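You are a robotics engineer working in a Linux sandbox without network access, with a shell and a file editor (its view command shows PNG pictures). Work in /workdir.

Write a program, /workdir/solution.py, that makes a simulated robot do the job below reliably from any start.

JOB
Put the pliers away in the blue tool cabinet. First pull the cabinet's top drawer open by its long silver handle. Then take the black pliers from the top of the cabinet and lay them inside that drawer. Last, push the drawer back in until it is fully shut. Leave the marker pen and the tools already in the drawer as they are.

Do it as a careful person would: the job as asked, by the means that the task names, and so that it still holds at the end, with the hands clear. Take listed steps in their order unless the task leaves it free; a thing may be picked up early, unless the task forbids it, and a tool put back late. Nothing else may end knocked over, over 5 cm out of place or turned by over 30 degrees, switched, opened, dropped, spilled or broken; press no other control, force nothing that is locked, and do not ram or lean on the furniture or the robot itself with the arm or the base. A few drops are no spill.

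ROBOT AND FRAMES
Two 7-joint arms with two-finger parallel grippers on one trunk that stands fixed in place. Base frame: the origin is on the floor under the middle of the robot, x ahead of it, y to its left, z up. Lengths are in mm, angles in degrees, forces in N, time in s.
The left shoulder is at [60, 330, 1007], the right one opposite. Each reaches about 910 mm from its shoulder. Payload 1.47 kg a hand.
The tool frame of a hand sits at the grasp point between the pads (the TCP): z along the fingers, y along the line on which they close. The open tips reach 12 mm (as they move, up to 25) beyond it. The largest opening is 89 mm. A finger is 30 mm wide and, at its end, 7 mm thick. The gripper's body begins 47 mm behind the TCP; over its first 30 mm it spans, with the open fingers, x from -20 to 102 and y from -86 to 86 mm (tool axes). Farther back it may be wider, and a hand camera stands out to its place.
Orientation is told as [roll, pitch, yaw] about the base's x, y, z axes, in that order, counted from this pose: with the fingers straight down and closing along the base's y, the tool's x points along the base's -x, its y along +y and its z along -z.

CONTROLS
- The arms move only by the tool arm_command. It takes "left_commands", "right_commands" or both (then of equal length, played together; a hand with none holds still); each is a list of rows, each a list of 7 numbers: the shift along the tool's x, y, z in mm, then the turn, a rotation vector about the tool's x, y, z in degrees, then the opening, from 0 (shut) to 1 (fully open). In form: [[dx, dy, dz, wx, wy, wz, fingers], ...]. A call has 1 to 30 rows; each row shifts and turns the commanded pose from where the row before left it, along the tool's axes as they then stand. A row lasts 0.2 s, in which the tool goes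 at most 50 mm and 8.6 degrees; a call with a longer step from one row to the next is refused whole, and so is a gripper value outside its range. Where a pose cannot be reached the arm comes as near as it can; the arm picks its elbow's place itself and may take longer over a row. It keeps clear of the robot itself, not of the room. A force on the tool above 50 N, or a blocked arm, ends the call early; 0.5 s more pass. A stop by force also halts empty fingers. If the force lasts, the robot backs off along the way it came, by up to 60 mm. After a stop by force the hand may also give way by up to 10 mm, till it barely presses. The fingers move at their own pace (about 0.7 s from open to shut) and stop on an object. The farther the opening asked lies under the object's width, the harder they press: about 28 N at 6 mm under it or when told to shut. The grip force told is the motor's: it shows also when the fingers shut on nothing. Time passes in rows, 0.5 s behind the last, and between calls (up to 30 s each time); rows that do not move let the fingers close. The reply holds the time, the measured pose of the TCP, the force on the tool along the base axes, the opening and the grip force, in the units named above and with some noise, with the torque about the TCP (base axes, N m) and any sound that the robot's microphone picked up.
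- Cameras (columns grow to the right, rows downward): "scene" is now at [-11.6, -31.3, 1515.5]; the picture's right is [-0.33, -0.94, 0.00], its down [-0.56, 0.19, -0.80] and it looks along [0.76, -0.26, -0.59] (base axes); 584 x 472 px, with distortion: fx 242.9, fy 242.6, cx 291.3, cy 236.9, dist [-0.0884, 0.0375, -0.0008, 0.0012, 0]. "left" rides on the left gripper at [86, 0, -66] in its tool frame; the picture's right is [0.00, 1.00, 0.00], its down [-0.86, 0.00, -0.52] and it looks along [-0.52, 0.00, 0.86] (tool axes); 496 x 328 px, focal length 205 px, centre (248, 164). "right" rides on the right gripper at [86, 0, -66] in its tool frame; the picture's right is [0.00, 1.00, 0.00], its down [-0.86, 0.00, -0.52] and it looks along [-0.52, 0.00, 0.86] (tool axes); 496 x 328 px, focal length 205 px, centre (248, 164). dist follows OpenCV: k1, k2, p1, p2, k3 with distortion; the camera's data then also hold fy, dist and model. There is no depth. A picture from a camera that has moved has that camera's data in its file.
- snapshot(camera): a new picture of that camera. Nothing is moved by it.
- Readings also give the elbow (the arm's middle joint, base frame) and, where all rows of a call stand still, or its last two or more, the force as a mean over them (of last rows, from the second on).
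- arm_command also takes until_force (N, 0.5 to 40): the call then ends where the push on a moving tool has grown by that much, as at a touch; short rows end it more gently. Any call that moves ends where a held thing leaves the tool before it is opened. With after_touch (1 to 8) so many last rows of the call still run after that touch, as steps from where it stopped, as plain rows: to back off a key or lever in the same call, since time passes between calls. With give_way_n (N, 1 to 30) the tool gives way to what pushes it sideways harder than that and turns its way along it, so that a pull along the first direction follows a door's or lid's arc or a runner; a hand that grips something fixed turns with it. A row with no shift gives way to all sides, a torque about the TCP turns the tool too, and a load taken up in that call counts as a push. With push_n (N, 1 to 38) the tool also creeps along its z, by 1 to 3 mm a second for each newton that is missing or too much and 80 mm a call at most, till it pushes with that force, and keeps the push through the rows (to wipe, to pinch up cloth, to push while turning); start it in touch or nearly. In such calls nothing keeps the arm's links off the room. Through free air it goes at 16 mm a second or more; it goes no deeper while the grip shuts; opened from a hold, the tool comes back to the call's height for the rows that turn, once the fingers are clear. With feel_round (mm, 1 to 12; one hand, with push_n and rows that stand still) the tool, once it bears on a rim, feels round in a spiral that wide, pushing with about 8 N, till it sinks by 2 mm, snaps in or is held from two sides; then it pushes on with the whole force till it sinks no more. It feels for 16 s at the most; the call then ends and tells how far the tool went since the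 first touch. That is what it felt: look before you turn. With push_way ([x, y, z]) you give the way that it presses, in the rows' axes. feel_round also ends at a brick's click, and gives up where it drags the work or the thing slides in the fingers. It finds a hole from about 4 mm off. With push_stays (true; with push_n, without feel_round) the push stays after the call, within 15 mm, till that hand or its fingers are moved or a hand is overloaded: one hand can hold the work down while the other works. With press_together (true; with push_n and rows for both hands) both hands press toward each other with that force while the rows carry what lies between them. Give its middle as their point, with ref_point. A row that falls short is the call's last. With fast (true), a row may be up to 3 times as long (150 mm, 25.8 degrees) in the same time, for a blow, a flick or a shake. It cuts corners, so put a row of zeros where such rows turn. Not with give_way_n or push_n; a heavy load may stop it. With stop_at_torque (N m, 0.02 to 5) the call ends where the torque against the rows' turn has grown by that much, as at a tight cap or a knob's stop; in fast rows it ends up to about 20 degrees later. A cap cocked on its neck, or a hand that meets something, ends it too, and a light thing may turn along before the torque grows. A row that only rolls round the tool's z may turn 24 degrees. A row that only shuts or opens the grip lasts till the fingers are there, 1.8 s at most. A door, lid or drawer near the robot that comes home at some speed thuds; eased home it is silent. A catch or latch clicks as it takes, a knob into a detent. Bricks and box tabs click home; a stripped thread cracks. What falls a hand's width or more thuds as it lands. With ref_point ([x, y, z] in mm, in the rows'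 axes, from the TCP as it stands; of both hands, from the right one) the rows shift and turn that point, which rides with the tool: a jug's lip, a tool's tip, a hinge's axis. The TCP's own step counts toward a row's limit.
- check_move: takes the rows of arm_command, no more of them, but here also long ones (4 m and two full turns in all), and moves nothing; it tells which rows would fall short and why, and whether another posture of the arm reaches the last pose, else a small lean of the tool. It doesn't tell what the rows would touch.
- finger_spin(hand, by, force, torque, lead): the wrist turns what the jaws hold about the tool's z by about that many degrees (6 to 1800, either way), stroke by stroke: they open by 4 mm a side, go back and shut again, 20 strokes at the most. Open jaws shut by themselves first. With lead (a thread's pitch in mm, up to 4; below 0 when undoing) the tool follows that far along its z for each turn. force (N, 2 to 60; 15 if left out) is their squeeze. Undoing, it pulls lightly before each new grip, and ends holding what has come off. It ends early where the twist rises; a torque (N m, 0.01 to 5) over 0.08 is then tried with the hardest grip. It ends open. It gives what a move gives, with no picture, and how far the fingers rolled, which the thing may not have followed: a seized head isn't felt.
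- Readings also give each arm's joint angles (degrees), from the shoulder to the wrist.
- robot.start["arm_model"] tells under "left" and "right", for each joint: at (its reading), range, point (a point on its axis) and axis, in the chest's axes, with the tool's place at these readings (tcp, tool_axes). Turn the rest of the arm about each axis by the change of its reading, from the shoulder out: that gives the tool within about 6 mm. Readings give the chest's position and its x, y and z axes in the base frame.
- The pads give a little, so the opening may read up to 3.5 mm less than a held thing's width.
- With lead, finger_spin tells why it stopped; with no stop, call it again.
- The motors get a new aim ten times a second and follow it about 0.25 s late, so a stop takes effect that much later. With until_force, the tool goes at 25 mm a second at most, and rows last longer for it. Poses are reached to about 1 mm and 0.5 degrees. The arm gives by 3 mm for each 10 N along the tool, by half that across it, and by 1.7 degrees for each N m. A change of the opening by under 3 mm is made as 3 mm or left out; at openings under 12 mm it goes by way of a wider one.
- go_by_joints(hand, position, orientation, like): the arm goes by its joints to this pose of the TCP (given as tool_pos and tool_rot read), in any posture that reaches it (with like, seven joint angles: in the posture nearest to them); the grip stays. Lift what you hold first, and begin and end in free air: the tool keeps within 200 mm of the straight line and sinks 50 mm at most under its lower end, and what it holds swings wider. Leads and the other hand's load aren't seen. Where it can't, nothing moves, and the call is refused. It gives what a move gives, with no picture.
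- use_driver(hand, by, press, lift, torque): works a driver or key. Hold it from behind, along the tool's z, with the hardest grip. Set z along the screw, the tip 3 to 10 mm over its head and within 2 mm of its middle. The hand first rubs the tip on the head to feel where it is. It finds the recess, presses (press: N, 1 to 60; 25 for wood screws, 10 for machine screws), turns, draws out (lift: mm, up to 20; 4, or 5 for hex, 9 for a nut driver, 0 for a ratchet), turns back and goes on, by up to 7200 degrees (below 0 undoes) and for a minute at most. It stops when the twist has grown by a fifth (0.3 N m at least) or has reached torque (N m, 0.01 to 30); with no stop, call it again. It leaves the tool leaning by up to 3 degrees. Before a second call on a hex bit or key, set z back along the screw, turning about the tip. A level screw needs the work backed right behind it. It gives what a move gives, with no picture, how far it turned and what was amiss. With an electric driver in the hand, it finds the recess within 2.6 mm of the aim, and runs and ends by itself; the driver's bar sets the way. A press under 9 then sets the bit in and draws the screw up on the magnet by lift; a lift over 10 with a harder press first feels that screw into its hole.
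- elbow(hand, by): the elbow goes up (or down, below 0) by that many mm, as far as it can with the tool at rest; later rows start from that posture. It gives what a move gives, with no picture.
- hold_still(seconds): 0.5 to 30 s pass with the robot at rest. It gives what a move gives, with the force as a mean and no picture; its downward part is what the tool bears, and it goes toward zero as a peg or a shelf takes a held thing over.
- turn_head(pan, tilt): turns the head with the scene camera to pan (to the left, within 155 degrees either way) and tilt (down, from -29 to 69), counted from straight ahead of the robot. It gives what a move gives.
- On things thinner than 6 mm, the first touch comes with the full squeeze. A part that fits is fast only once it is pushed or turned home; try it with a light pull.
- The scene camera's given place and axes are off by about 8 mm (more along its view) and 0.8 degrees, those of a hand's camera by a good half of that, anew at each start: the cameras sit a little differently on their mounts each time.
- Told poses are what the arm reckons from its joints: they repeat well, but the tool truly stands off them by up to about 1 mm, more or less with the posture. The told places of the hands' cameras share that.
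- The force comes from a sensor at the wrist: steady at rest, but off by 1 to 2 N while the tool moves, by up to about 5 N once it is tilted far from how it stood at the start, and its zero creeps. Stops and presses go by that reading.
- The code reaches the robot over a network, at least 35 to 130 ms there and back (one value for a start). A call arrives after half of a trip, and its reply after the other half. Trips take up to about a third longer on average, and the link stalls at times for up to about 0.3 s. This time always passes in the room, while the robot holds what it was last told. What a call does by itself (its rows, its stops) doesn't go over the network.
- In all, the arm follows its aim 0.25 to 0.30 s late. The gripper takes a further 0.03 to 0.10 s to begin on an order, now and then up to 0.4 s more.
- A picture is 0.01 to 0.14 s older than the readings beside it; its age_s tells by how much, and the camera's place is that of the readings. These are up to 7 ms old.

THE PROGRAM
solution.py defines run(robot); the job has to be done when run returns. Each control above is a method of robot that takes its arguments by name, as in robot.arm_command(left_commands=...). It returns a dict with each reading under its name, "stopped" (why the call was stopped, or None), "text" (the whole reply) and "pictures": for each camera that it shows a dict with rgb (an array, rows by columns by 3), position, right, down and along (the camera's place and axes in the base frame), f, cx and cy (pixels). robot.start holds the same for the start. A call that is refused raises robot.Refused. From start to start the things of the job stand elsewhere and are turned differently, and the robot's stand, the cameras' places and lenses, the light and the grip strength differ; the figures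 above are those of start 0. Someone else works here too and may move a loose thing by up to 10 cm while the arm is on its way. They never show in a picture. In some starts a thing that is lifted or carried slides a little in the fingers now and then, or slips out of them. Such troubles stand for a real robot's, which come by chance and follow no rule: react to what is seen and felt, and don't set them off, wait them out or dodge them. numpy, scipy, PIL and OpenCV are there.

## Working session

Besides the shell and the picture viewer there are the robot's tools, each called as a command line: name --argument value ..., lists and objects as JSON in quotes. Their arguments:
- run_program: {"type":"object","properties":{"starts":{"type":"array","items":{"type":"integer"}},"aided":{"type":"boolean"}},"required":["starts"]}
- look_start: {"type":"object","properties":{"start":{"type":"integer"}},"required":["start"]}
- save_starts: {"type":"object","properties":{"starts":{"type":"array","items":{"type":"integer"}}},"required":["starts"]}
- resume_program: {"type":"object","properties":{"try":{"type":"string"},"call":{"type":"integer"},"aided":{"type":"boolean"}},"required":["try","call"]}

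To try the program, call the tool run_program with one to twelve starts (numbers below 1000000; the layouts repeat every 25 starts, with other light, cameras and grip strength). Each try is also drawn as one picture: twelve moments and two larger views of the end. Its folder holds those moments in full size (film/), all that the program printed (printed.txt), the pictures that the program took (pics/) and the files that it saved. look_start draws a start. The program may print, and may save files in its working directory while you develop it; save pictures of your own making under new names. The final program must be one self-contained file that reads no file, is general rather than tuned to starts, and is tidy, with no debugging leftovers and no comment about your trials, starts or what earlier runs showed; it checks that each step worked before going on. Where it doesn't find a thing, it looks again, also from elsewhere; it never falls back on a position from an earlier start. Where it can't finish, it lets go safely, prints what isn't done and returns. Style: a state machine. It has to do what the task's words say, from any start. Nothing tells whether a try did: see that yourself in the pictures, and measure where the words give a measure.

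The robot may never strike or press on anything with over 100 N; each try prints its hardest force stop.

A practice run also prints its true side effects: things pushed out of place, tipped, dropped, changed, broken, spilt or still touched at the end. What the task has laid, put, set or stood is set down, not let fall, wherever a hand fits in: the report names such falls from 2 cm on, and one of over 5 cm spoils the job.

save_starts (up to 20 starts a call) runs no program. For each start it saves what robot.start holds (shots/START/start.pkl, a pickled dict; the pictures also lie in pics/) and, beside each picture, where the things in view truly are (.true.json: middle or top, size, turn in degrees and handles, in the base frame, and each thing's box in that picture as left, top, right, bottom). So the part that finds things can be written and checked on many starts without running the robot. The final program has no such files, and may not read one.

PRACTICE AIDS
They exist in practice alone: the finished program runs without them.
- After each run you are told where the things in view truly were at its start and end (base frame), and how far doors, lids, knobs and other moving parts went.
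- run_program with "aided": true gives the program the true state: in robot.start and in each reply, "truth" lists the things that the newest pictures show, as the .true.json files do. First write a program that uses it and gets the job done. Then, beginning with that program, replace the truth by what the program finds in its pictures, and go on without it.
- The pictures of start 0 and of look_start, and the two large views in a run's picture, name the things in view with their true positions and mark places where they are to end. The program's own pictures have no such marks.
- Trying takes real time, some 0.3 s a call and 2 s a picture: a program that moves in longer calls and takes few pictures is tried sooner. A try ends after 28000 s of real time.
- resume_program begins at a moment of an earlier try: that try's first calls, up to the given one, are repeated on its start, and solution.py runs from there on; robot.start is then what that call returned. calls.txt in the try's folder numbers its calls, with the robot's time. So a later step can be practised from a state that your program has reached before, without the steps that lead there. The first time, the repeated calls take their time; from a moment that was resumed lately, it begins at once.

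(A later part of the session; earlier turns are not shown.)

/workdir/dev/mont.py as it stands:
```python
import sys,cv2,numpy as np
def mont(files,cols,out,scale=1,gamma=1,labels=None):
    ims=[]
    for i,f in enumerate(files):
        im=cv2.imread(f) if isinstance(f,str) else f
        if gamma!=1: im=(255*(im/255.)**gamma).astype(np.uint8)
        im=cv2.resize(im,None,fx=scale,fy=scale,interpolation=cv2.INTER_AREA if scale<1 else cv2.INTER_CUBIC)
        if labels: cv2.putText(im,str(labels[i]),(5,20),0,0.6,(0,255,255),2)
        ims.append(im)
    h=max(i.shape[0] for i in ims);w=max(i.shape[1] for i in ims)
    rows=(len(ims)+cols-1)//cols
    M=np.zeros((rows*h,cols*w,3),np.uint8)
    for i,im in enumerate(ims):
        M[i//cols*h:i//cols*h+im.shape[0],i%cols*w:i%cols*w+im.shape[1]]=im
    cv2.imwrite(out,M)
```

View /workdir/dev/m1.png

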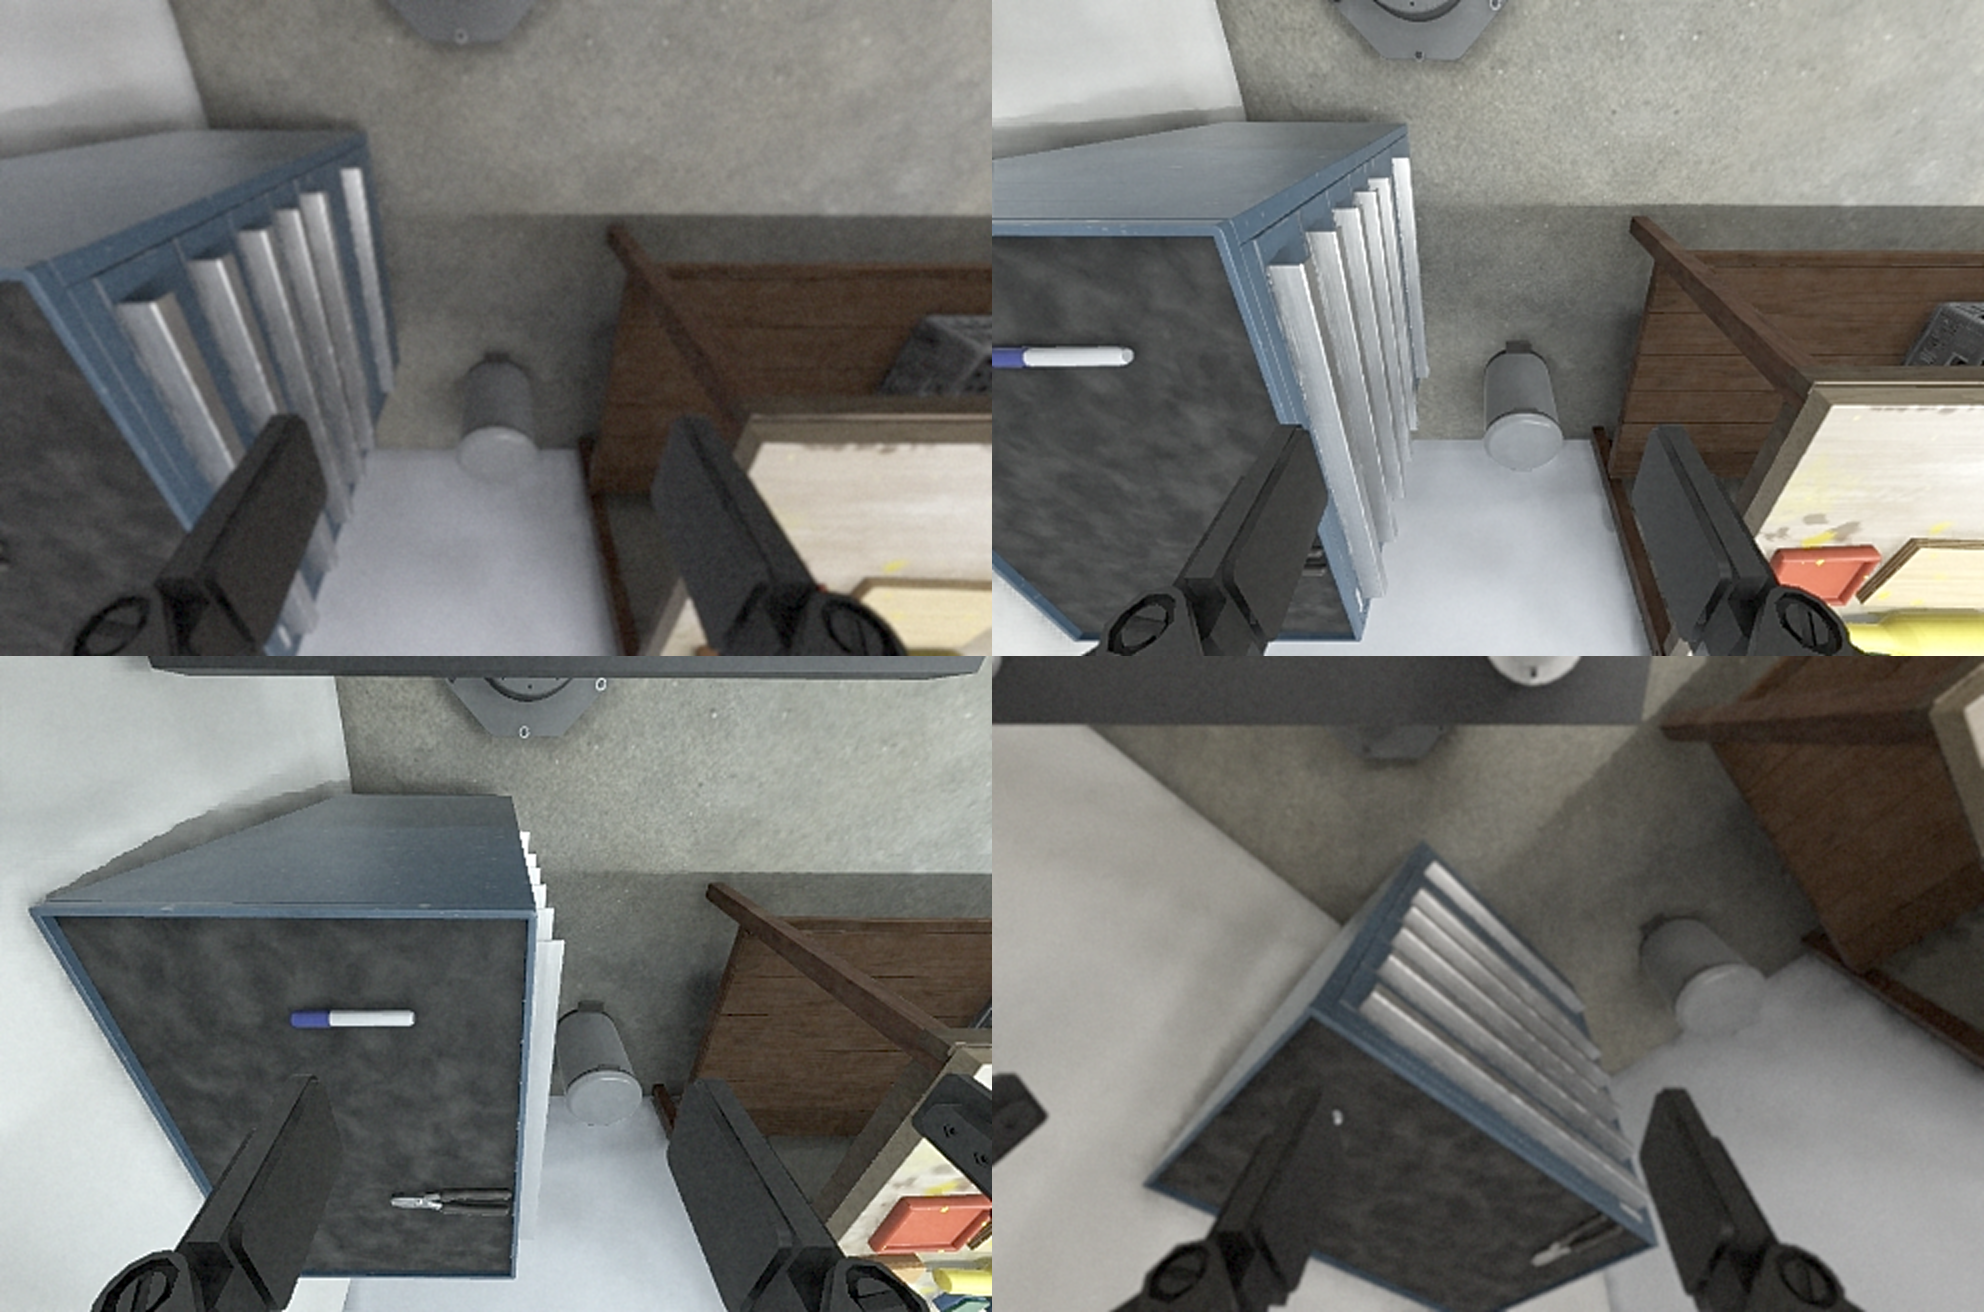

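```bash
cd /workdir; cat > dev/base.py <<'E'
import numpy as np, cv2, pickle
from scipy.spatial.transform import Rotation as Rot
DOWN = np.diag([-1.0, 1.0, -1.0])
def unit(v):
    v=np.asarray(v,float); return v/np.linalg.norm(v)
def axes(z,x):
    z=unit(z); x=np.asarray(x,float); x=unit(x-(x@z)*z); return np.column_stack([x,np.cross(z,x),z])
class B:
    def __init__(s,robot):
        s.r=robot; s.last=robot.start; s.grip={h:min(1,s.last[h+'_grip_width']/88.8) for h in('left','right')}; s.pics=[]
    def pose(s,h):
        return np.array(s.last[h+'_tool_pos']), Rot.from_euler('xyz',s.last[h+'_tool_rot'],degrees=True).as_matrix()@DOWN
    def rows(s,h,p,R,step=40,turn=8,grip=None):
        p0,R0=s.pose(h)
        if R is None: R=R0
        if grip is not None: s.grip[h]=grip
        w=Rot.from_matrix(R0.T@R).as_rotvec(degrees=True)
        n=int(max(1,np.ceil(np.linalg.norm(p-p0)/step),np.ceil(np.linalg.norm(w)/turn)))
        out=[];Rc=R0
        for i in range(n):
            out.append([*map(float,Rc.T@(p-p0)/n),*map(float,w/n),s.grip[h]])
            Rc=Rc@Rot.from_rotvec(w/n,degrees=True).as_matrix()
        return out
    def move(s,h,p,R=None,step=40,turn=8,grip=None,**kw):
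        p=np.asarray(p,float)
        rows=s.rows(h,p,R,step,turn,grip)
        for i in range(0,len(rows),30):
            s.last=s.r.arm_command(**{h+'_commands':rows[i:i+30]},**kw)
            if s.last['stopped']: break
        L=s.last
        print(h,'->',np.round(p),'at',L[h+'_tool_pos'],L[h+'_tool_rot'],'F',L[h+'_force'],'T',L[h+'_torque'],'w',L[h+'_grip_width'],L[h+'_grip_force'],'q',L[h+'_joint angles'],'stop',L['stopped'],'t',L['time'],list(L.get('pictures',{})))
        return L
    def snap(s,c):
        o=s.r.snapshot(camera=c); s.pics.append(o['pictures'][c]); return o
    def save(s,n='pics.pkl'):
        pickle.dump(s.pics,open(n,'wb'))
def cabframe(truth):
    d=[t for t in truth if t['name']=='top tool cabinet drawer'][0]
    a=unit(d['axis']); h=np.array(d['handles'][0])-a*d['now']; u=np.array([a[1],-a[0],0])
    C=np.column_stack([u,a,[0,0,1]]); o=np.array([h[0],h[1],0])
    return C,o
E
cat > dev/e1.py <<'E'
def run(robot):
    b=B(robot)
    tr=robot.start['truth']; print(type(tr),tr)
    if isinstance(tr,dict): tr=tr['things']
    C,o=cabframe(tr)
    W=lambda *p:C@np.array(p,float)+o
    D=lambda *p:C@np.array(p,float)
    L=b.move('left',W(-400,60,1100),axes(D(0.3,0,-1),D(-1,0,0))); print(L['text']); print(L.keys())
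    o1=b.snap('left'); print(o1['text'],o1.keys())
    b.move('left',W(-400,60,930),axes(D(0.3,0,-1),D(-1,0,0))); b.snap('left')
    b.move('left',W(-370,70,860),axes(D(0.1,0,-1),D(-1,0,0))); b.snap('left')
    b.move('left',W(-370,100,1100),axes(D(0.0,0,-1),D(-1,0,0)))
    b.move('left',W(-200,100,1050),axes(D(0,-0.3,-1),D(0,1,0))); b.snap('left')
    b.move('left',W(-250,100,900),axes(D(0,-0.6,-1),D(0,1,0))); b.snap('left')
    b.move('left',W(-250,100,820),axes(D(0,-0.8,-1),D(0,1,0))); b.snap('left')
    b.move('left',W(-250,200,1200),axes(D(0,0,-1),D(-1,0,0))); b.snap('left')
    b.move('left',W(-250,500,1250),axes(D(0,0,-1),D(-1,0,0))); b.snap('left')
    b.snap('scene')
    robot.turn_head(pan=30,tilt=40); b.snap('scene')
    robot.turn_head(pan=-70,tilt=30); b.snap('scene')
    robot.turn_head(pan=90,tilt=30); b.snap('scene')
    b.save()
E
cat dev/base.py dev/e1.py > solution.py
```

```text
(no output)
```

run_program --starts '[0]' --aided true

```text
start 0: the program ran to its end; ended at 25 s after 24 calls; force stops 0; side effects: none; picture: runs/003_start0/film.png
truly, at the start (base frame, mm): top tool cabinet drawer middle [750.0, -367.0, 872.0], slid to 0.0 (shut 0.0, open 375.0); pliers middle [719.0, -547.0, 968.0], turned -115.0 degrees; marker cap middle [531.0, -465.0, 968.0], turned 0.0 degrees; marker middle [531.0, -413.0, 968.0], turned 0.0 degrees; bottom right fittings cabinet drawer middle [644.0, -614.0, 1282.0], slid to 0.0 (shut 0.0, open 125.0)
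truly, at the end (base frame, mm): top tool cabinet drawer middle [750.0, -367.0, 872.0], slid to 0.0 (shut 0.0, open 375.0); pliers middle [719.0, -547.0, 968.0], turned -115.0 degrees; marker cap middle [531.0, -465.0, 968.0], turned 0.0 degrees; marker middle [531.0, -413.0, 968.0], turned 0.0 degrees
truly, parts that move: top tool cabinet drawer slides from 0 (shut) to 375 (open) mm: 0 at the start, 0 to 0 on the way, 0 at the end; bottom right fittings cabinet drawer slides from 0 (shut) to 125 (open) mm: 0 at the start, 0 to 0 on the way, 0 at the end; second tool cabinet drawer slides from 0 (shut) to 375 (open) mm: 0 at the start, 0 to 0 on the way, 0 at the end
ol_rot: [-0.1, 0.0, 0.0]
right_force: [-0.4, 0.2, 0.1]
right_torque: [-0.02, -0.06, 0.0]
right_grip_width: 88.8
right_grip_force: 0.0
right_joint angles: [-41.5, -32.3, -9.4, 112.8, -5.1, 99.2, 129.8]
right_elbow: [-30.1, -261.9, 1281.9]
left joints allow a turn about the tool's z of: [60.0, -290.0]
chest position: [-0.3, 0.3, 1007.2]
chest axes: [[1.0, 0.0, 0.0001], [0.0, 1.0, -0.0002], [-0.0001, 0.0002, 1.0]]
head pan, tilt: [-19.1, 36.5]
dict_keys(['stopped', 'text', 'time', 'left_tool_pos', 'left_tool_rot', 'left_force', 'left_torque', 'left_grip_width', 'left_grip_force', 'left_joint angles', 'left_elbow', 'right_tool_pos', 'right_tool_rot', 'right_force', 'right_torque', 'right_grip_width', 'right_grip_force', 'right_joint angles', 'right_elbow', "left joints allow a turn about the tool's z of", 'chest position', 'chest axes', 'head pan, tilt', 'truth', 'pictures'])
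taken dict_keys(['stopped', 'text', 'taken', 'truth', 'pictures'])
left -> [ 350. -144.  930.] at [350.2, -143.7, 928.9] [-0.1, -16.7, 0.0] F [-0.2, 0.0, -0.3] T [-0.01, -0.04, 0.0] w 88.8 0.0 q [50.5, 13.6, 13.9, 109.5, -23.2, 52.1, -102.6] stop None t 3.4 []
left -> [ 380. -134.  860.] at [380.4, -133.8, 859.2] [0.2, -5.8, 0.0] F [-0.1, 0.2, -0.2] T [-0.01, -0.02, 0.0] w 88.8 0.1 q [46.1, 22.9, 12.1, 106.5, -12.9, 48.7, -114.6] stop None t 4.7 []
left -> [ 380. -104. 1100.] at [378.9, -103.9, 1100.3] [0.0, 0.0, -0.3] F [0.0, -0.3, -0.5] T [0.03, 0.0, 0.0] w 88.8 0.2 q [40.7, 13.6, 15.6, 78.6, -3.6, 88.3, -124.2] stop None t 6.7 []
left -> [ 550. -104. 1050.] at [515.2, -103.0, 1059.6] [-2.5, -13.7, -70.9] F [0.0, -0.2, -0.2] T [0.03, -0.01, 0.0] w 88.8 0.0 q [2.3, 81.8, 126.1, 71.6, -92.0, 112.9, -175.0] stop None t 10.2 []
left -> [ 500. -104.  900.] at [515.5, -102.2, 1041.8] [-2.5, -15.4, -72.1] F [-0.2, 0.0, 0.0] T [0.0, -0.02, 0.0] w 88.8 0.1 q [-0.6, 85.0, 125.5, 76.8, -92.0, 110.1, -175.1] stop None t 11.9 []
left -> [ 500. -104.  820.] at [515.5, -101.6, 1035.8] [-2.8, -15.8, -72.6] F [-0.3, 0.0, 0.1] T [0.01, -0.05, 0.02] w 88.8 0.1 q [-1.4, 86.0, 125.3, 78.0, -91.8, 109.4, -175.4] stop None t 12.7 []
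left -> [ 500.   -4. 1200.] at [499.3, -3.3, 1199.6] [-0.3, 0.0, 0.0] F [-0.8, -0.4, 0.1] T [0.04, -0.1, 0.01] w 88.8 0.2 q [23.3, 50.3, 112.2, 21.1, -93.0, 134.3, -128.7] stop None t 15.5 []
left -> [ 500.  296. 1250.] at [500.0, 295.4, 1251.3] [0.0, 0.0, 0.0] F [0.2, -0.5, 0.1] T [0.06, 0.03, 0.0] w 88.8 0.0 q [-30.5, 56.6, 141.0, 54.4, -82.5, 148.0, -135.8] stop None t 17.8 []
```

```bash
cd /workdir; ls -R runs/003_start0 | head -60; cat runs/003_start0/calls.txt; head -c 1500 runs/003_start0/printed.txt; cd dev; python3 -c "
from mont import *
import glob
f=sorted(glob.glob('../runs/003_start0/pics/*left.png'));print(f)
mont([f[i] for i in (1,2,3,4,7,8)],3,'m1.png',1.3,0.7)
f=sorted(glob.glob('../runs/003_start0/pics/*scene.png'));print(f)
mont(f[-4:],2,'m2.png',1.3,0.7)
"
```

```text
runs/003_start0:
calls.txt
film
film.png
pics
pics.pkl
printed.txt
solution.py

runs/003_start0/film:
00_0s.png
01_7s.png
02_7s.png
03_12s.png
04_18s.png
05_18s.png
06_18s.png
07_20s.png
08_22s.png
09_25s.png
10_25s.png
11_25s.png

runs/003_start0/pics:
000_left.json
000_left.png
000_right.json
000_right.png
000_scene.json
000_scene.png
002_left.json
002_left.png
004_left.json
004_left.png
006_left.json
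006_left.png
010_left.json
010_left.png
013_left.json
013_left.png
015_left.json
015_left.png
017_left.json
017_left.png
020_left.json
020_left.png
021_scene.json
021_scene.png
023_scene.json
023_scene.png
025_scene.json
025_scene.png
027_scene.json
027_scene.png
1 1.8 s arm_command
2 1.9 s snapshot
3 3.4 s arm_command
4 3.5 s snapshot
5 4.7 s arm_command
6 4.7 s snapshot
7 6.7 s arm_command
8 10.2 s arm_command
9 10.3 s snapshot
10 11.9 s arm_command
11 11.9 s snapshot
12 12.7 s arm_command
13 12.8 s snapshot
14 15.5 s arm_command
15 15.6 s snapshot
16 17.8 s arm_command
17 17.9 s snapshot
18 18.0 s snapshot
19 19.6 s turn_head
20 19.7 s snapshot
21 21.9 s turn_head
22 22.0 s snapshot
23 24.9 s turn_head
24 25.0 s snapshot
<class 'list'> [{'name': 'top tool cabinet drawer', 'centre': [750.0, -367.0, 872.0], 'handles': [[750.0, -204.0, 912.0]], 'moves': 'slides', 'axis': [0.0, 1.0, 0.0], 'now': 0.0, 'shut_open': [0.0, 375.0]}, {'name': 'pliers', 'centre': [719.0, -547.0, 968.0], 'size': [173.0, 40.0, 16.0], 'yaw': -115.0, 'tilt': 1, 'foot_top_z': [958.0, 977.0], 'handles': [[743.0, -513.0, 967.0]]}, {'name': 'marker cap', 'centre': [531.0, -465.0, 968.0], 'size': [17.0, 17.0, 39.0], 'yaw': 0.0, 'tilt': 90, 'foot_top_z': [958.0, 978.0]}, {'name': 'marker', 'centre': [531.0, -413.0, 968.0], 'size': [16.0, 16.0, 106.0], 'yaw': 0.0, 'tilt': 90, 'foot_top_z': [959.0, 978.0]}, {'name': 'bottom right fittings cabinet drawer', 'centre': [644.0, -614.0, 1282.0], 'handles': [[644.0, -531.0, 1298.0]], 'moves': 'slides', 'axis': [0.0, 1.0, 0.0], 'now': 0.0, 'shut_open': [0.0, 125.0]}]
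left -> [ 350. -144. 1100.] at [349.9, -144.4, 1101.5] [-0.1, -16.6, 0.2] F [-0.2, 0.2, 0.5] T [-0.04, -0.01, -0.01] w 88.8 0.0 q [52.1, 9.5, 14.2, 86.6, -17.8, 77.8, -111.1] stop None t 1.8 []
time: 1.8
left_tool_pos: [349.9, -144.4, 1101.5]
left_tool_rot: [-0.1, -16.6, 0.2]
left_force: [-0.2, 0.2, 0.5]
left_torque: [-0.04, -0.01, -0.01]
left_grip_width: 88.8
left_grip_force: 0.0
left_joint angles: [52.1, 9.5, 14.2, 86.6, -17.8, 77.8, -111.1]
left_elbow: [110.1, 243.9, 1287.9]
right_tool_pos: [220.9, -574.7, 1166.4]
right_tool_rot: [-0.1, 0.0, 0.0]
right_force: [-0.4, 0.2, 0.1]
right_torque: [-0.02, -0.06, 0.0]
right_grip_wid['../runs/003_start0/pics/000_left.png', '../runs/003_start0/pics/002_left.png', '../runs/003_start0/pics/004_left.png', '../runs/003_start0/pics/006_left.png', '../runs/003_start0/pics/010_left.png', '../runs/003_start0/pics/013_left.png', '../runs/003_start0/pics/015_left.png', '../runs/003_start0/pics/017_left.png', '../runs/003_start0/pics/020_left.png']
['../runs/003_start0/pics/000_scene.png', '../runs/003_start0/pics/021_scene.png', '../runs/003_start0/pics/023_scene.png', '../runs/003_start0/pics/025_scene.png', '../runs/003_start0/pics/027_scene.png']
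```

View /workdir/dev/m1.png

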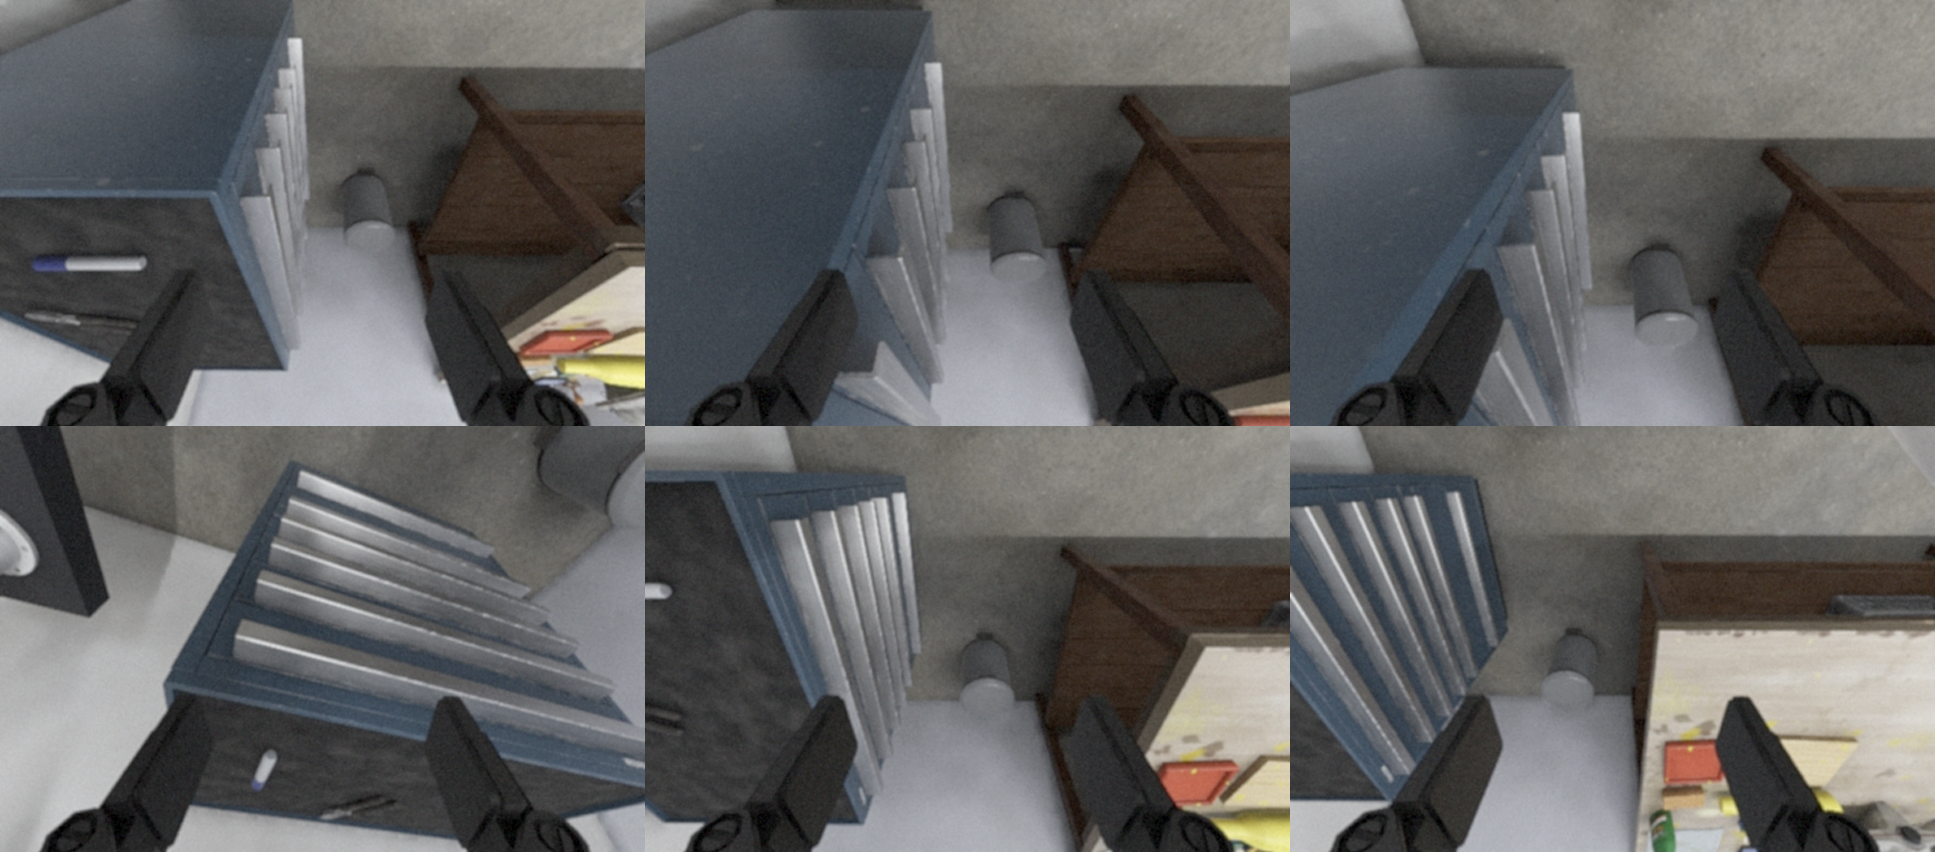

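View /workdir/dev/m2.png

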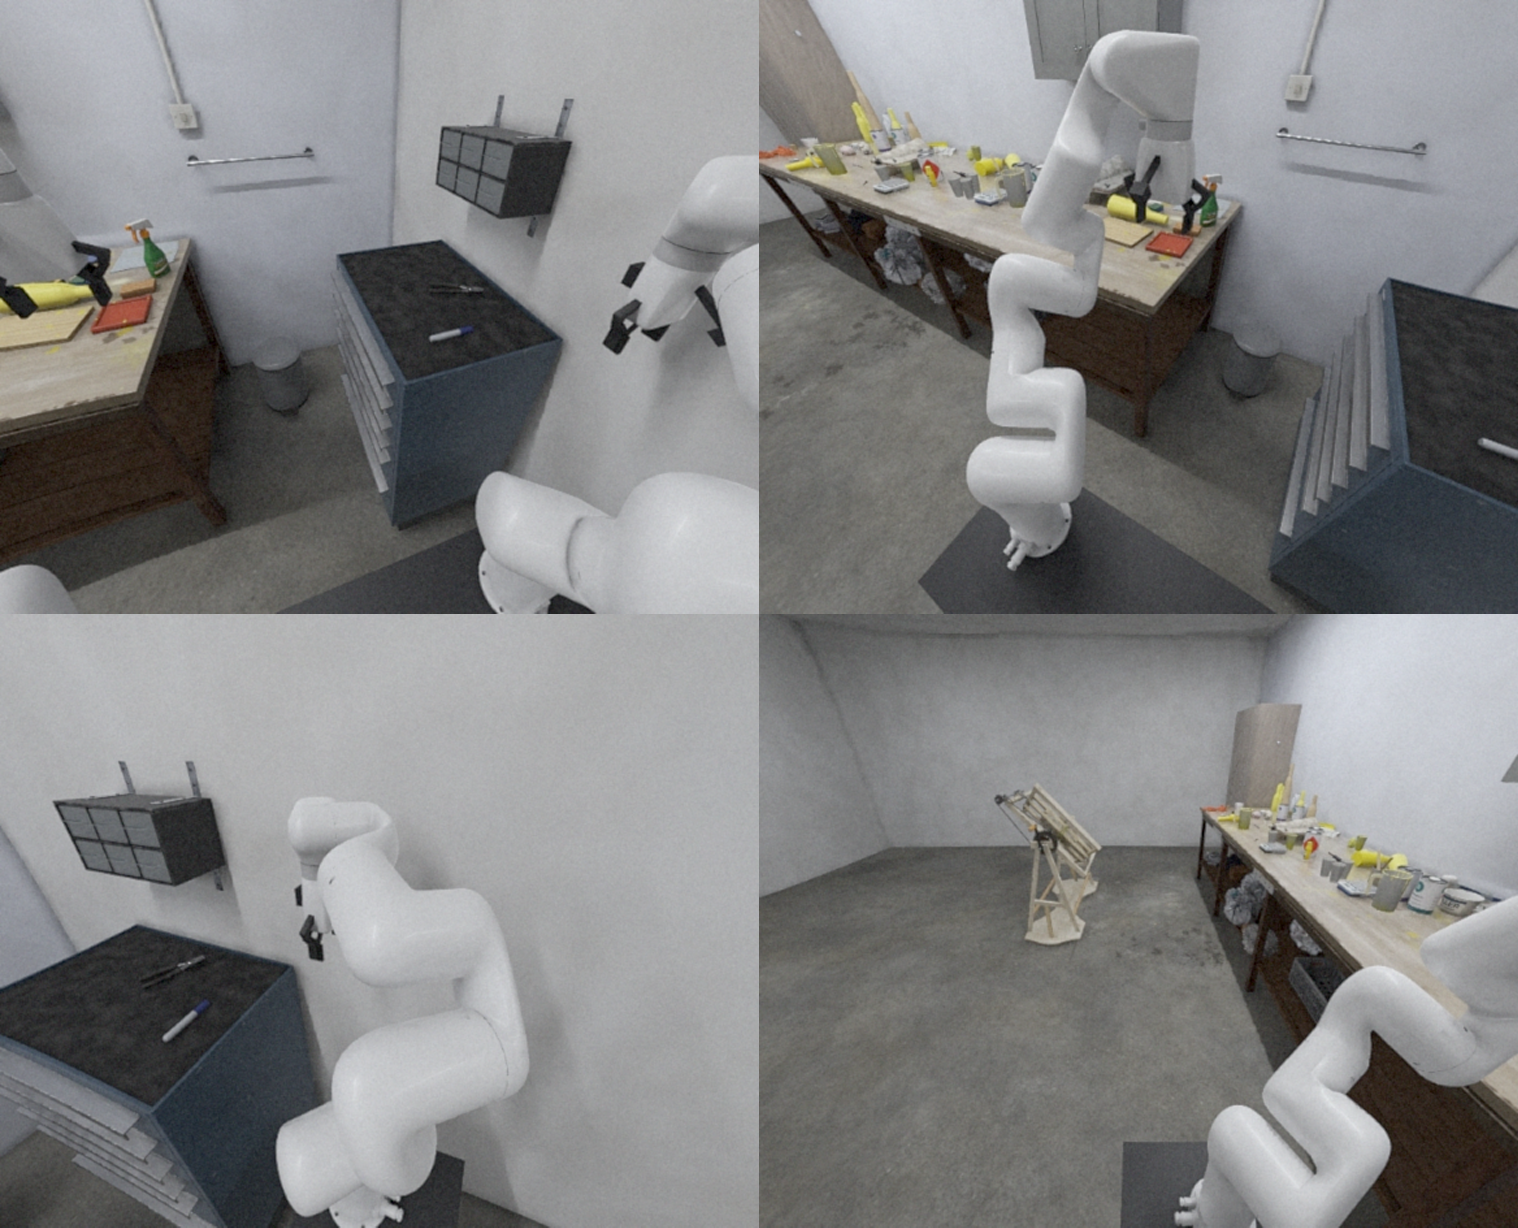

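```bash
cd /workdir/dev; cat > cam.py <<'E'
import numpy as np, cv2, pickle, json, glob
def ray(p,uv):
    uv=np.asarray(uv,float).reshape(-1,1,2)
    K=np.array([[p['f'],0,p['cx']],[0,p.get('fy',p['f']),p['cy']],[0,0,1]])
    n=cv2.undistortPoints(uv,K,np.array(p.get('dist',np.zeros(5)),float)).reshape(-1,2)
    d=n[:,:1]*p['right']+n[:,1:]*p['down']+p['along']
    return d/np.linalg.norm(d,axis=1,keepdims=True)
def proj(p,X):
    X=np.asarray(X,float)-p['position']
    z=X@p['along'];zz=np.where(z>1,z,np.nan);x=X@p['right']/zz;y=X@p['down']/zz
    if 'dist' in p:
        k1,k2,p1,p2,k3=p['dist'];r=x*x+y*y;g=1+k1*r+k2*r*r+k3*r**3
        x,y=x*g+2*p1*x*y+p2*(r+2*x*x),y*g+p1*(r+2*y*y)+2*p2*x*y
    return np.stack([p['f']*x+p['cx'],p.get('fy',p['f'])*y+p['cy']],-1)
def tri(obs):
    A=np.zeros((3,3));b=np.zeros(3)
    for p,uv in obs:
        d=ray(p,uv)[0];M=np.eye(3)-np.outer(d,d);A+=M;b+=M@p['position']
    X=np.linalg.solve(A,b)
    return X,[np.round(proj(p,X)-uv,1) for p,uv in obs]
def load(s):
    d=pickle.load(open(f'/workdir/shots/{s}/start.pkl','rb'));T={}
    for f in glob.glob(f'/workdir/shots/{s}/pics/*.true.json'):
        for t in json.load(open(f))['things']: T[t['name']]=t
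    return d,T
def sample(p,X):
    uv=np.nan_to_num(proj(p,X),nan=-99).astype(np.float32)
    return cv2.remap(p['rgb'],uv[...,0],uv[...,1],cv2.INTER_LINEAR)
E
python3 -c "
from cam import *
from base import cabframe
from mont import *
P=pickle.load(open('../runs/003_start0/pics.pkl','rb'))
ims=[]
for i,(x,y) in zip((0,1,2,3),((190,150),(170,260),(170,230),(170,170))):
    im=P[i]['rgb'][y-60:y+60,x-60:x+60,::-1].copy(); im=cv2.resize((255*(im/200.).clip(0,1)**0.7).astype(np.uint8),None,fx=6,fy=6,interpolation=cv2.INTER_CUBIC)
    for k in range(0,120,10):
        cv2.putText(im,str(x-60+k),(k*6,12),0,0.4,(0,255,255));cv2.putText(im,str(y-60+k),(0,k*6+6),0,0.4,(0,255,255))
        for j in range(0,120,10): cv2.circle(im,(k*6+3,j*6+3),1,(0,0,255))
    ims.append(im)
mont(ims,2,'m1.png')
"
```

```text
(no output)
```

View /workdir/dev/m1.png

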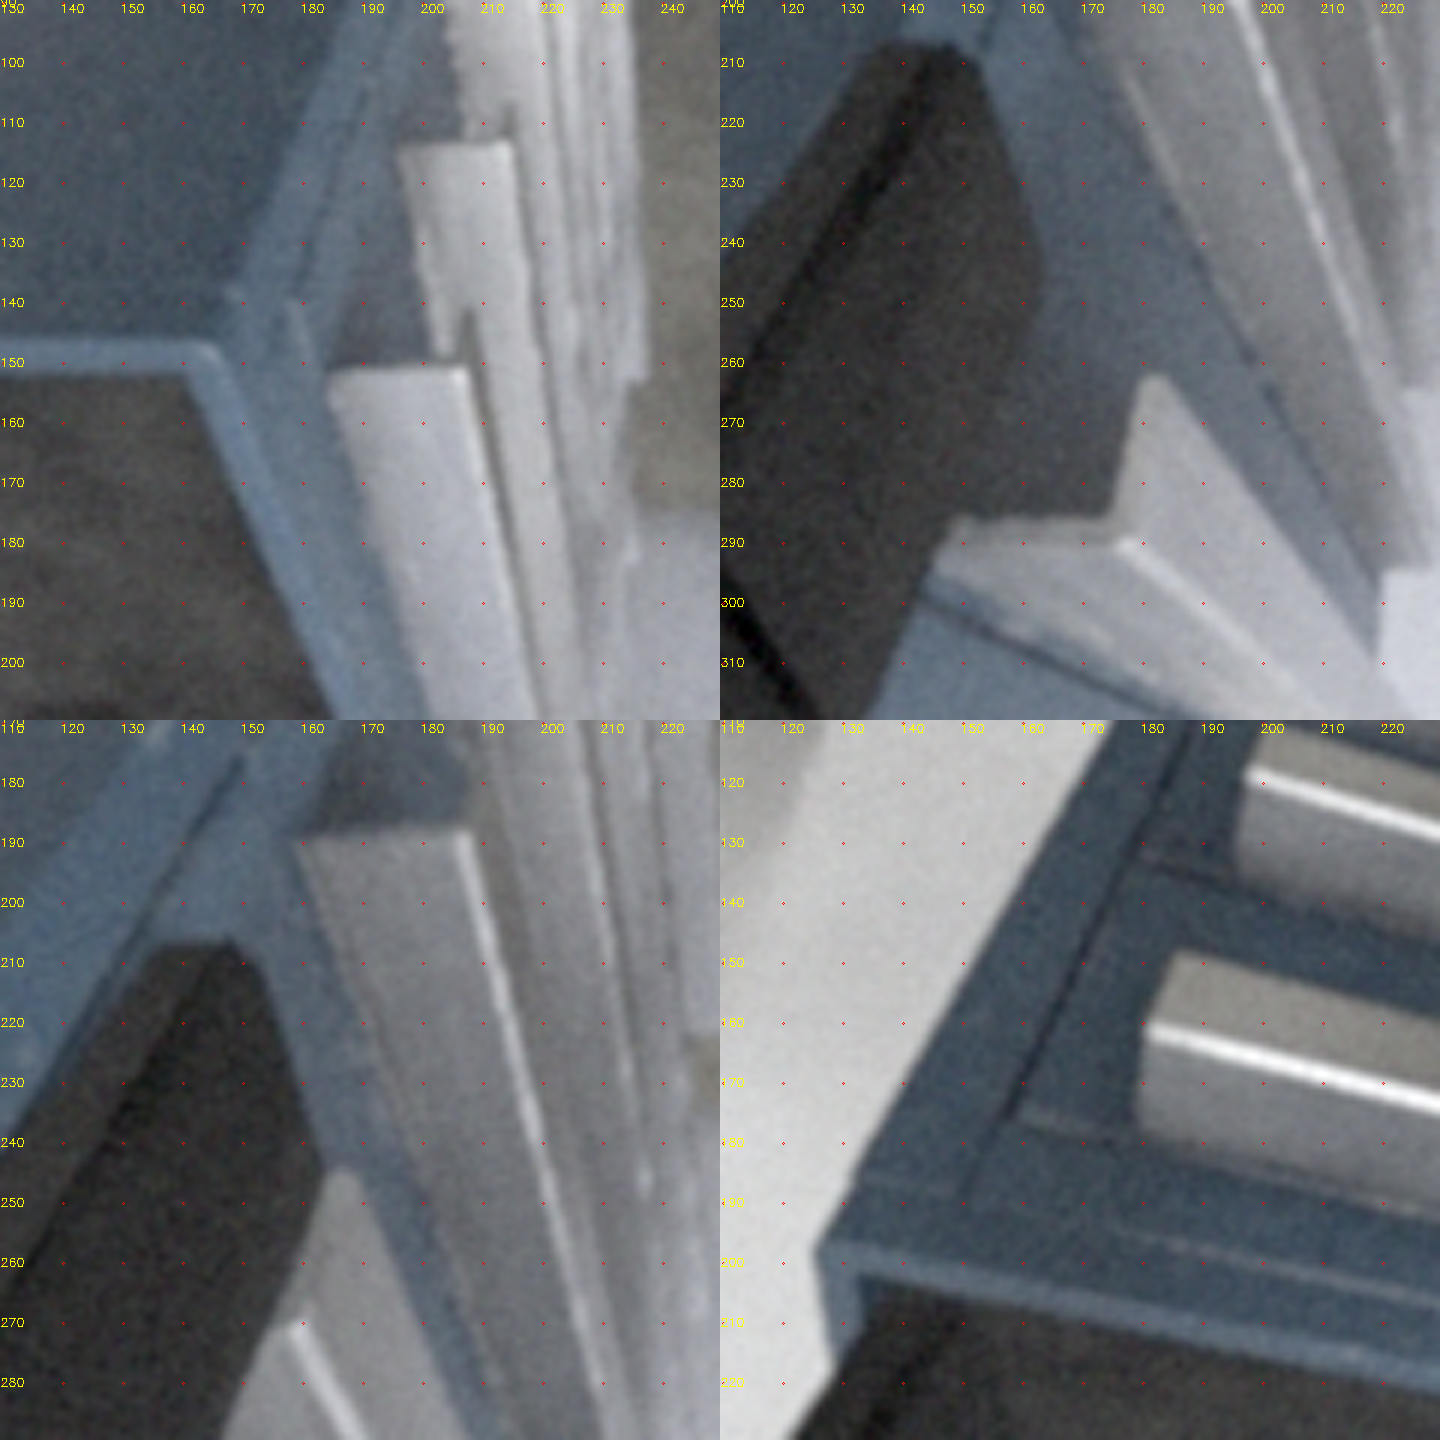

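```bash
cd /workdir/dev; python3 -c "
from cam import *
P=pickle.load(open('../runs/003_start0/pics.pkl','rb'))
o=np.array([750,-204,0])
def t(n,*obs):
    X,e=tri([(P[i],np.array(uv,float)) for i,uv in obs]);print(n,np.round(X-o,1),e)
t('handle top front',(0,(207,151)),(1,(177,289.5)),(2,(159,270)),(3,(180,161)))
t('handle bottom front',(0,(208.5,141)),(1,(183,262)),(2,(168.5,244.5)),(3,(185.5,147.5)))
t('handle top back',(0,(183.5,151)),(1,(145,290)),(3,(178.5,177)))
t('2 handle top front',(0,(214.5,113)),(2,(187,187.5)),(3,(197,118)))
t('cab corner',(0,(165,146.5)),(3,(125.5,196)))
t('cab inner corner',(0,(160.5,152)),(3,(133,203)))
t('drawer top corner',(0,(178,139)),(3,(158,174)))
s=1/1.3
t('table corner',(7,((1190-645)*s,(634-426)*s)),(8,((1657-1290)*s,(621-426)*s)),(9,(138*s,402*s)),(10,((1153-759)*s,311*s)))
from cam import ray
def at(i,uv,k,v):
    d=ray(P[i],uv)[0];p=P[i]['position'];return np.round(p+d*(v+o[k]-p[k])/d[k]-o)
for uv in [(404,383),(561,339),(441,240),(337,255)]: print('top',at(9,np.array(uv)*s,2,962))
for uv in [(500,218),(515,142),(440,127),(436,186)]: print('wallcab',at(9,np.array(uv)*s,1,-335))
for uv in [(171,885),(156,812),(53,801),(82,867)]: print('wallcab',at(11,(np.array(uv)-[0,614])*s,1,-335))
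print(at(9,np.array((571,141))*s,0,-160),at(9,np.array((549,211))*s,0,-160))
"
cat > ortho.py <<'E'
from cam import *
from base import cabframe
from mont import *
out=[]
for z in (958,964):
    acc=[]
    U,A=np.meshgrid(np.arange(-360,360,1.),np.arange(60,-520,-1.))
    for s in range(40):
        d,T=load(s);C,o=cabframe(T.values())
        X=np.stack([U,A,U*0+z],-1)@C.T+o
        for c in('right',):
            im=sample(d['pictures'][c],X).astype(np.float32); im[im.sum(-1)==0]=np.nan; acc.append(im)
    m=np.nan_to_num(np.nanmedian(acc,0)).astype(np.uint8)[...,::-1].copy()
    for u in range(-350,360,50):
        for a in range(50,-520,-50): cv2.circle(m,(u+360,60-a),1,(0,0,255))
    out.append(m)
    print(z,'row',[(int(u-360),int(m[300,u,0])-int(m[300,u,2])) for u in range(45,75,1)])
    print(z,'col',[(int(60-a),tuple(int(v) for v in m[a,100])) for a in range(55,100,2)])
    print(z,'col',[(int(60-a),tuple(int(v) for v in m[a,100])) for a in range(515,545,2)])
mont(out,2,'m1.png',1.3,0.7)
E
python3 ortho.py 2>/dev/null
```

```text
handle top front [-298.6   -2.1  900.9] [array([  0.4, -13.5]), array([  4.8, -33.7]), array([-44.4, 117.8]), array([  2.5, -11.8])]
handle bottom front [-299.    -1.1  879. ] [array([  1.3, -12.8]), array([  4.4, -28.8]), array([-34.5,  91.5]), array([ 1. , -9.2])]
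handle top back [-294.7  -31.1  927.1] [array([1.9, 0.4]), array([-1.4, -1.8]), array([-0.4,  1.3])]
2 handle top front [-297.6   -5.3  788.6] [array([ -0.8, -14. ]), array([-16.3,  32.1]), array([ 3.4, -9.8])]
cab corner [-342.9  -34.5  967.7] [array([ 0.4, -0.5]), array([0.1, 0.7])]
cab inner corner [-334.7  -42.4  969.3] [array([-0.1,  0.1]), array([-0. , -0.1])]
drawer top corner [-320.1  -34.1  927.3] [array([ 0.8, -1. ]), array([0.3, 1.3])]
table corner [-724.3  157.8 1580. ] [array([nan, nan]), array([nan, nan]), array([nan, nan]), array([nan, nan])]
top [-395.  407.  962.]
top [-87. 127. 962.]
top [240. 572. 962.]
top [-38. 837. 962.]
wallcab [-5094.  -335.  3298.]
wallcab [-4811.  -335.  2285.]
wallcab [-2366.  -335.  1791.]
wallcab [-2399.  -335.  2085.]
wallcab [-382. -335. 1799.]
wallcab [-402. -335. 1639.]
wallcab [-200. -335. 1617.]
wallcab [-189. -335. 1754.]
[-160.  256. 1404.] [-160.  253. 1289.]
958 row [(-315, 0), (-314, 0), (-313, 1), (-312, 0), (-311, 1), (-310, 0), (-309, -1), (-308, 0), (-307, -1), (-306, 0), (-305, 1), (-304, 0), (-303, -1), (-302, -1), (-301, 0), (-300, -1), (-299, -1), (-298, -1), (-297, -1), (-296, 0), (-295, 1), (-294, 1), (-293, 2), (-292, 1), (-291, 1), (-290, -1), (-289, 0), (-288, 0), (-287, 1), (-286, 0)]
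958 col [(5, (53, 55, 56)), (3, (52, 54, 56)), (1, (55, 57, 58)), (-1, (56, 58, 58)), (-3, (56, 58, 58)), (-5, (70, 67, 67)), (-7, (81, 84, 87)), (-9, (125, 126, 130)), (-11, (155, 146, 142)), (-13, (167, 151, 153)), (-15, (170, 168, 170)), (-17, (170, 165, 166)), (-19, (166, 161, 162)), (-21, (161, 156, 157)), (-23, (157, 152, 150)), (-25, (153, 149, 149)), (-27, (147, 138, 141)), (-29, (146, 141, 143)), (-31, (118, 111, 103)), (-33, (110, 92, 72)), (-35, (94, 82, 74)), (-37, (87, 72, 58)), (-39, (55, 48, 42))]
958 col [(-455, (36, 37, 37)), (-457, (34, 37, 37)), (-459, (35, 36, 37)), (-461, (35, 36, 37)), (-463, (36, 36, 37)), (-465, (35, 36, 36)), (-467, (35, 35, 36)), (-469, (35, 35, 36)), (-471, (34, 35, 36)), (-473, (34, 34, 35)), (-475, (34, 34, 35)), (-477, (34, 33, 32)), (-479, (36, 35, 32)), (-481, (36, 35, 32)), (-483, (37, 34, 32))]
964 row [(-315, 2), (-314, 1), (-313, 2), (-312, 0), (-311, -1), (-310, 0), (-309, -1), (-308, 0), (-307, -1), (-306, 0), (-305, -1), (-304, -1), (-303, 0), (-302, -1), (-301, -1), (-300, -1), (-299, 0), (-298, 0), (-297, 0), (-296, 0), (-295, -1), (-294, 0), (-293, 0), (-292, 0), (-291, -1), (-290, -2), (-289, -1), (-288, -1), (-287, 0), (-286, 0)]
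964 col [(5, (52, 57, 59)), (3, (52, 55, 56)), (1, (52, 55, 56)), (-1, (54, 57, 58)), (-3, (56, 57, 60)), (-5, (58, 59, 55)), (-7, (81, 81, 78)), (-9, (107, 106, 106)), (-11, (137, 143, 136)), (-13, (154, 148, 139)), (-15, (167, 162, 160)), (-17, (169, 164, 169)), (-19, (166, 163, 163)), (-21, (163, 157, 156)), (-23, (158, 151, 153)), (-25, (153, 149, 151)), (-27, (154, 149, 149)), (-29, (143, 139, 143)), (-31, (136, 131, 125)), (-33, (113, 99, 86)), (-35, (104, 91, 73)), (-37, (96, 79, 68)), (-39, (82, 71, 59))]
964 col [(-455, (35, 36, 36)), (-457, (35, 36, 36)), (-459, (34, 35, 36)), (-461, (34, 35, 36)), (-463, (34, 35, 36)), (-465, (34, 35, 36)), (-467, (34, 34, 35)), (-469, (34, 34, 35)), (-471, (32, 31, 33)), (-473, (35, 33, 32)), (-475, (36, 34, 32)), (-477, (36, 34, 31)), (-479, (36, 35, 30)), (-481, (42, 35, 31)), (-483, (43, 36, 32))]
```

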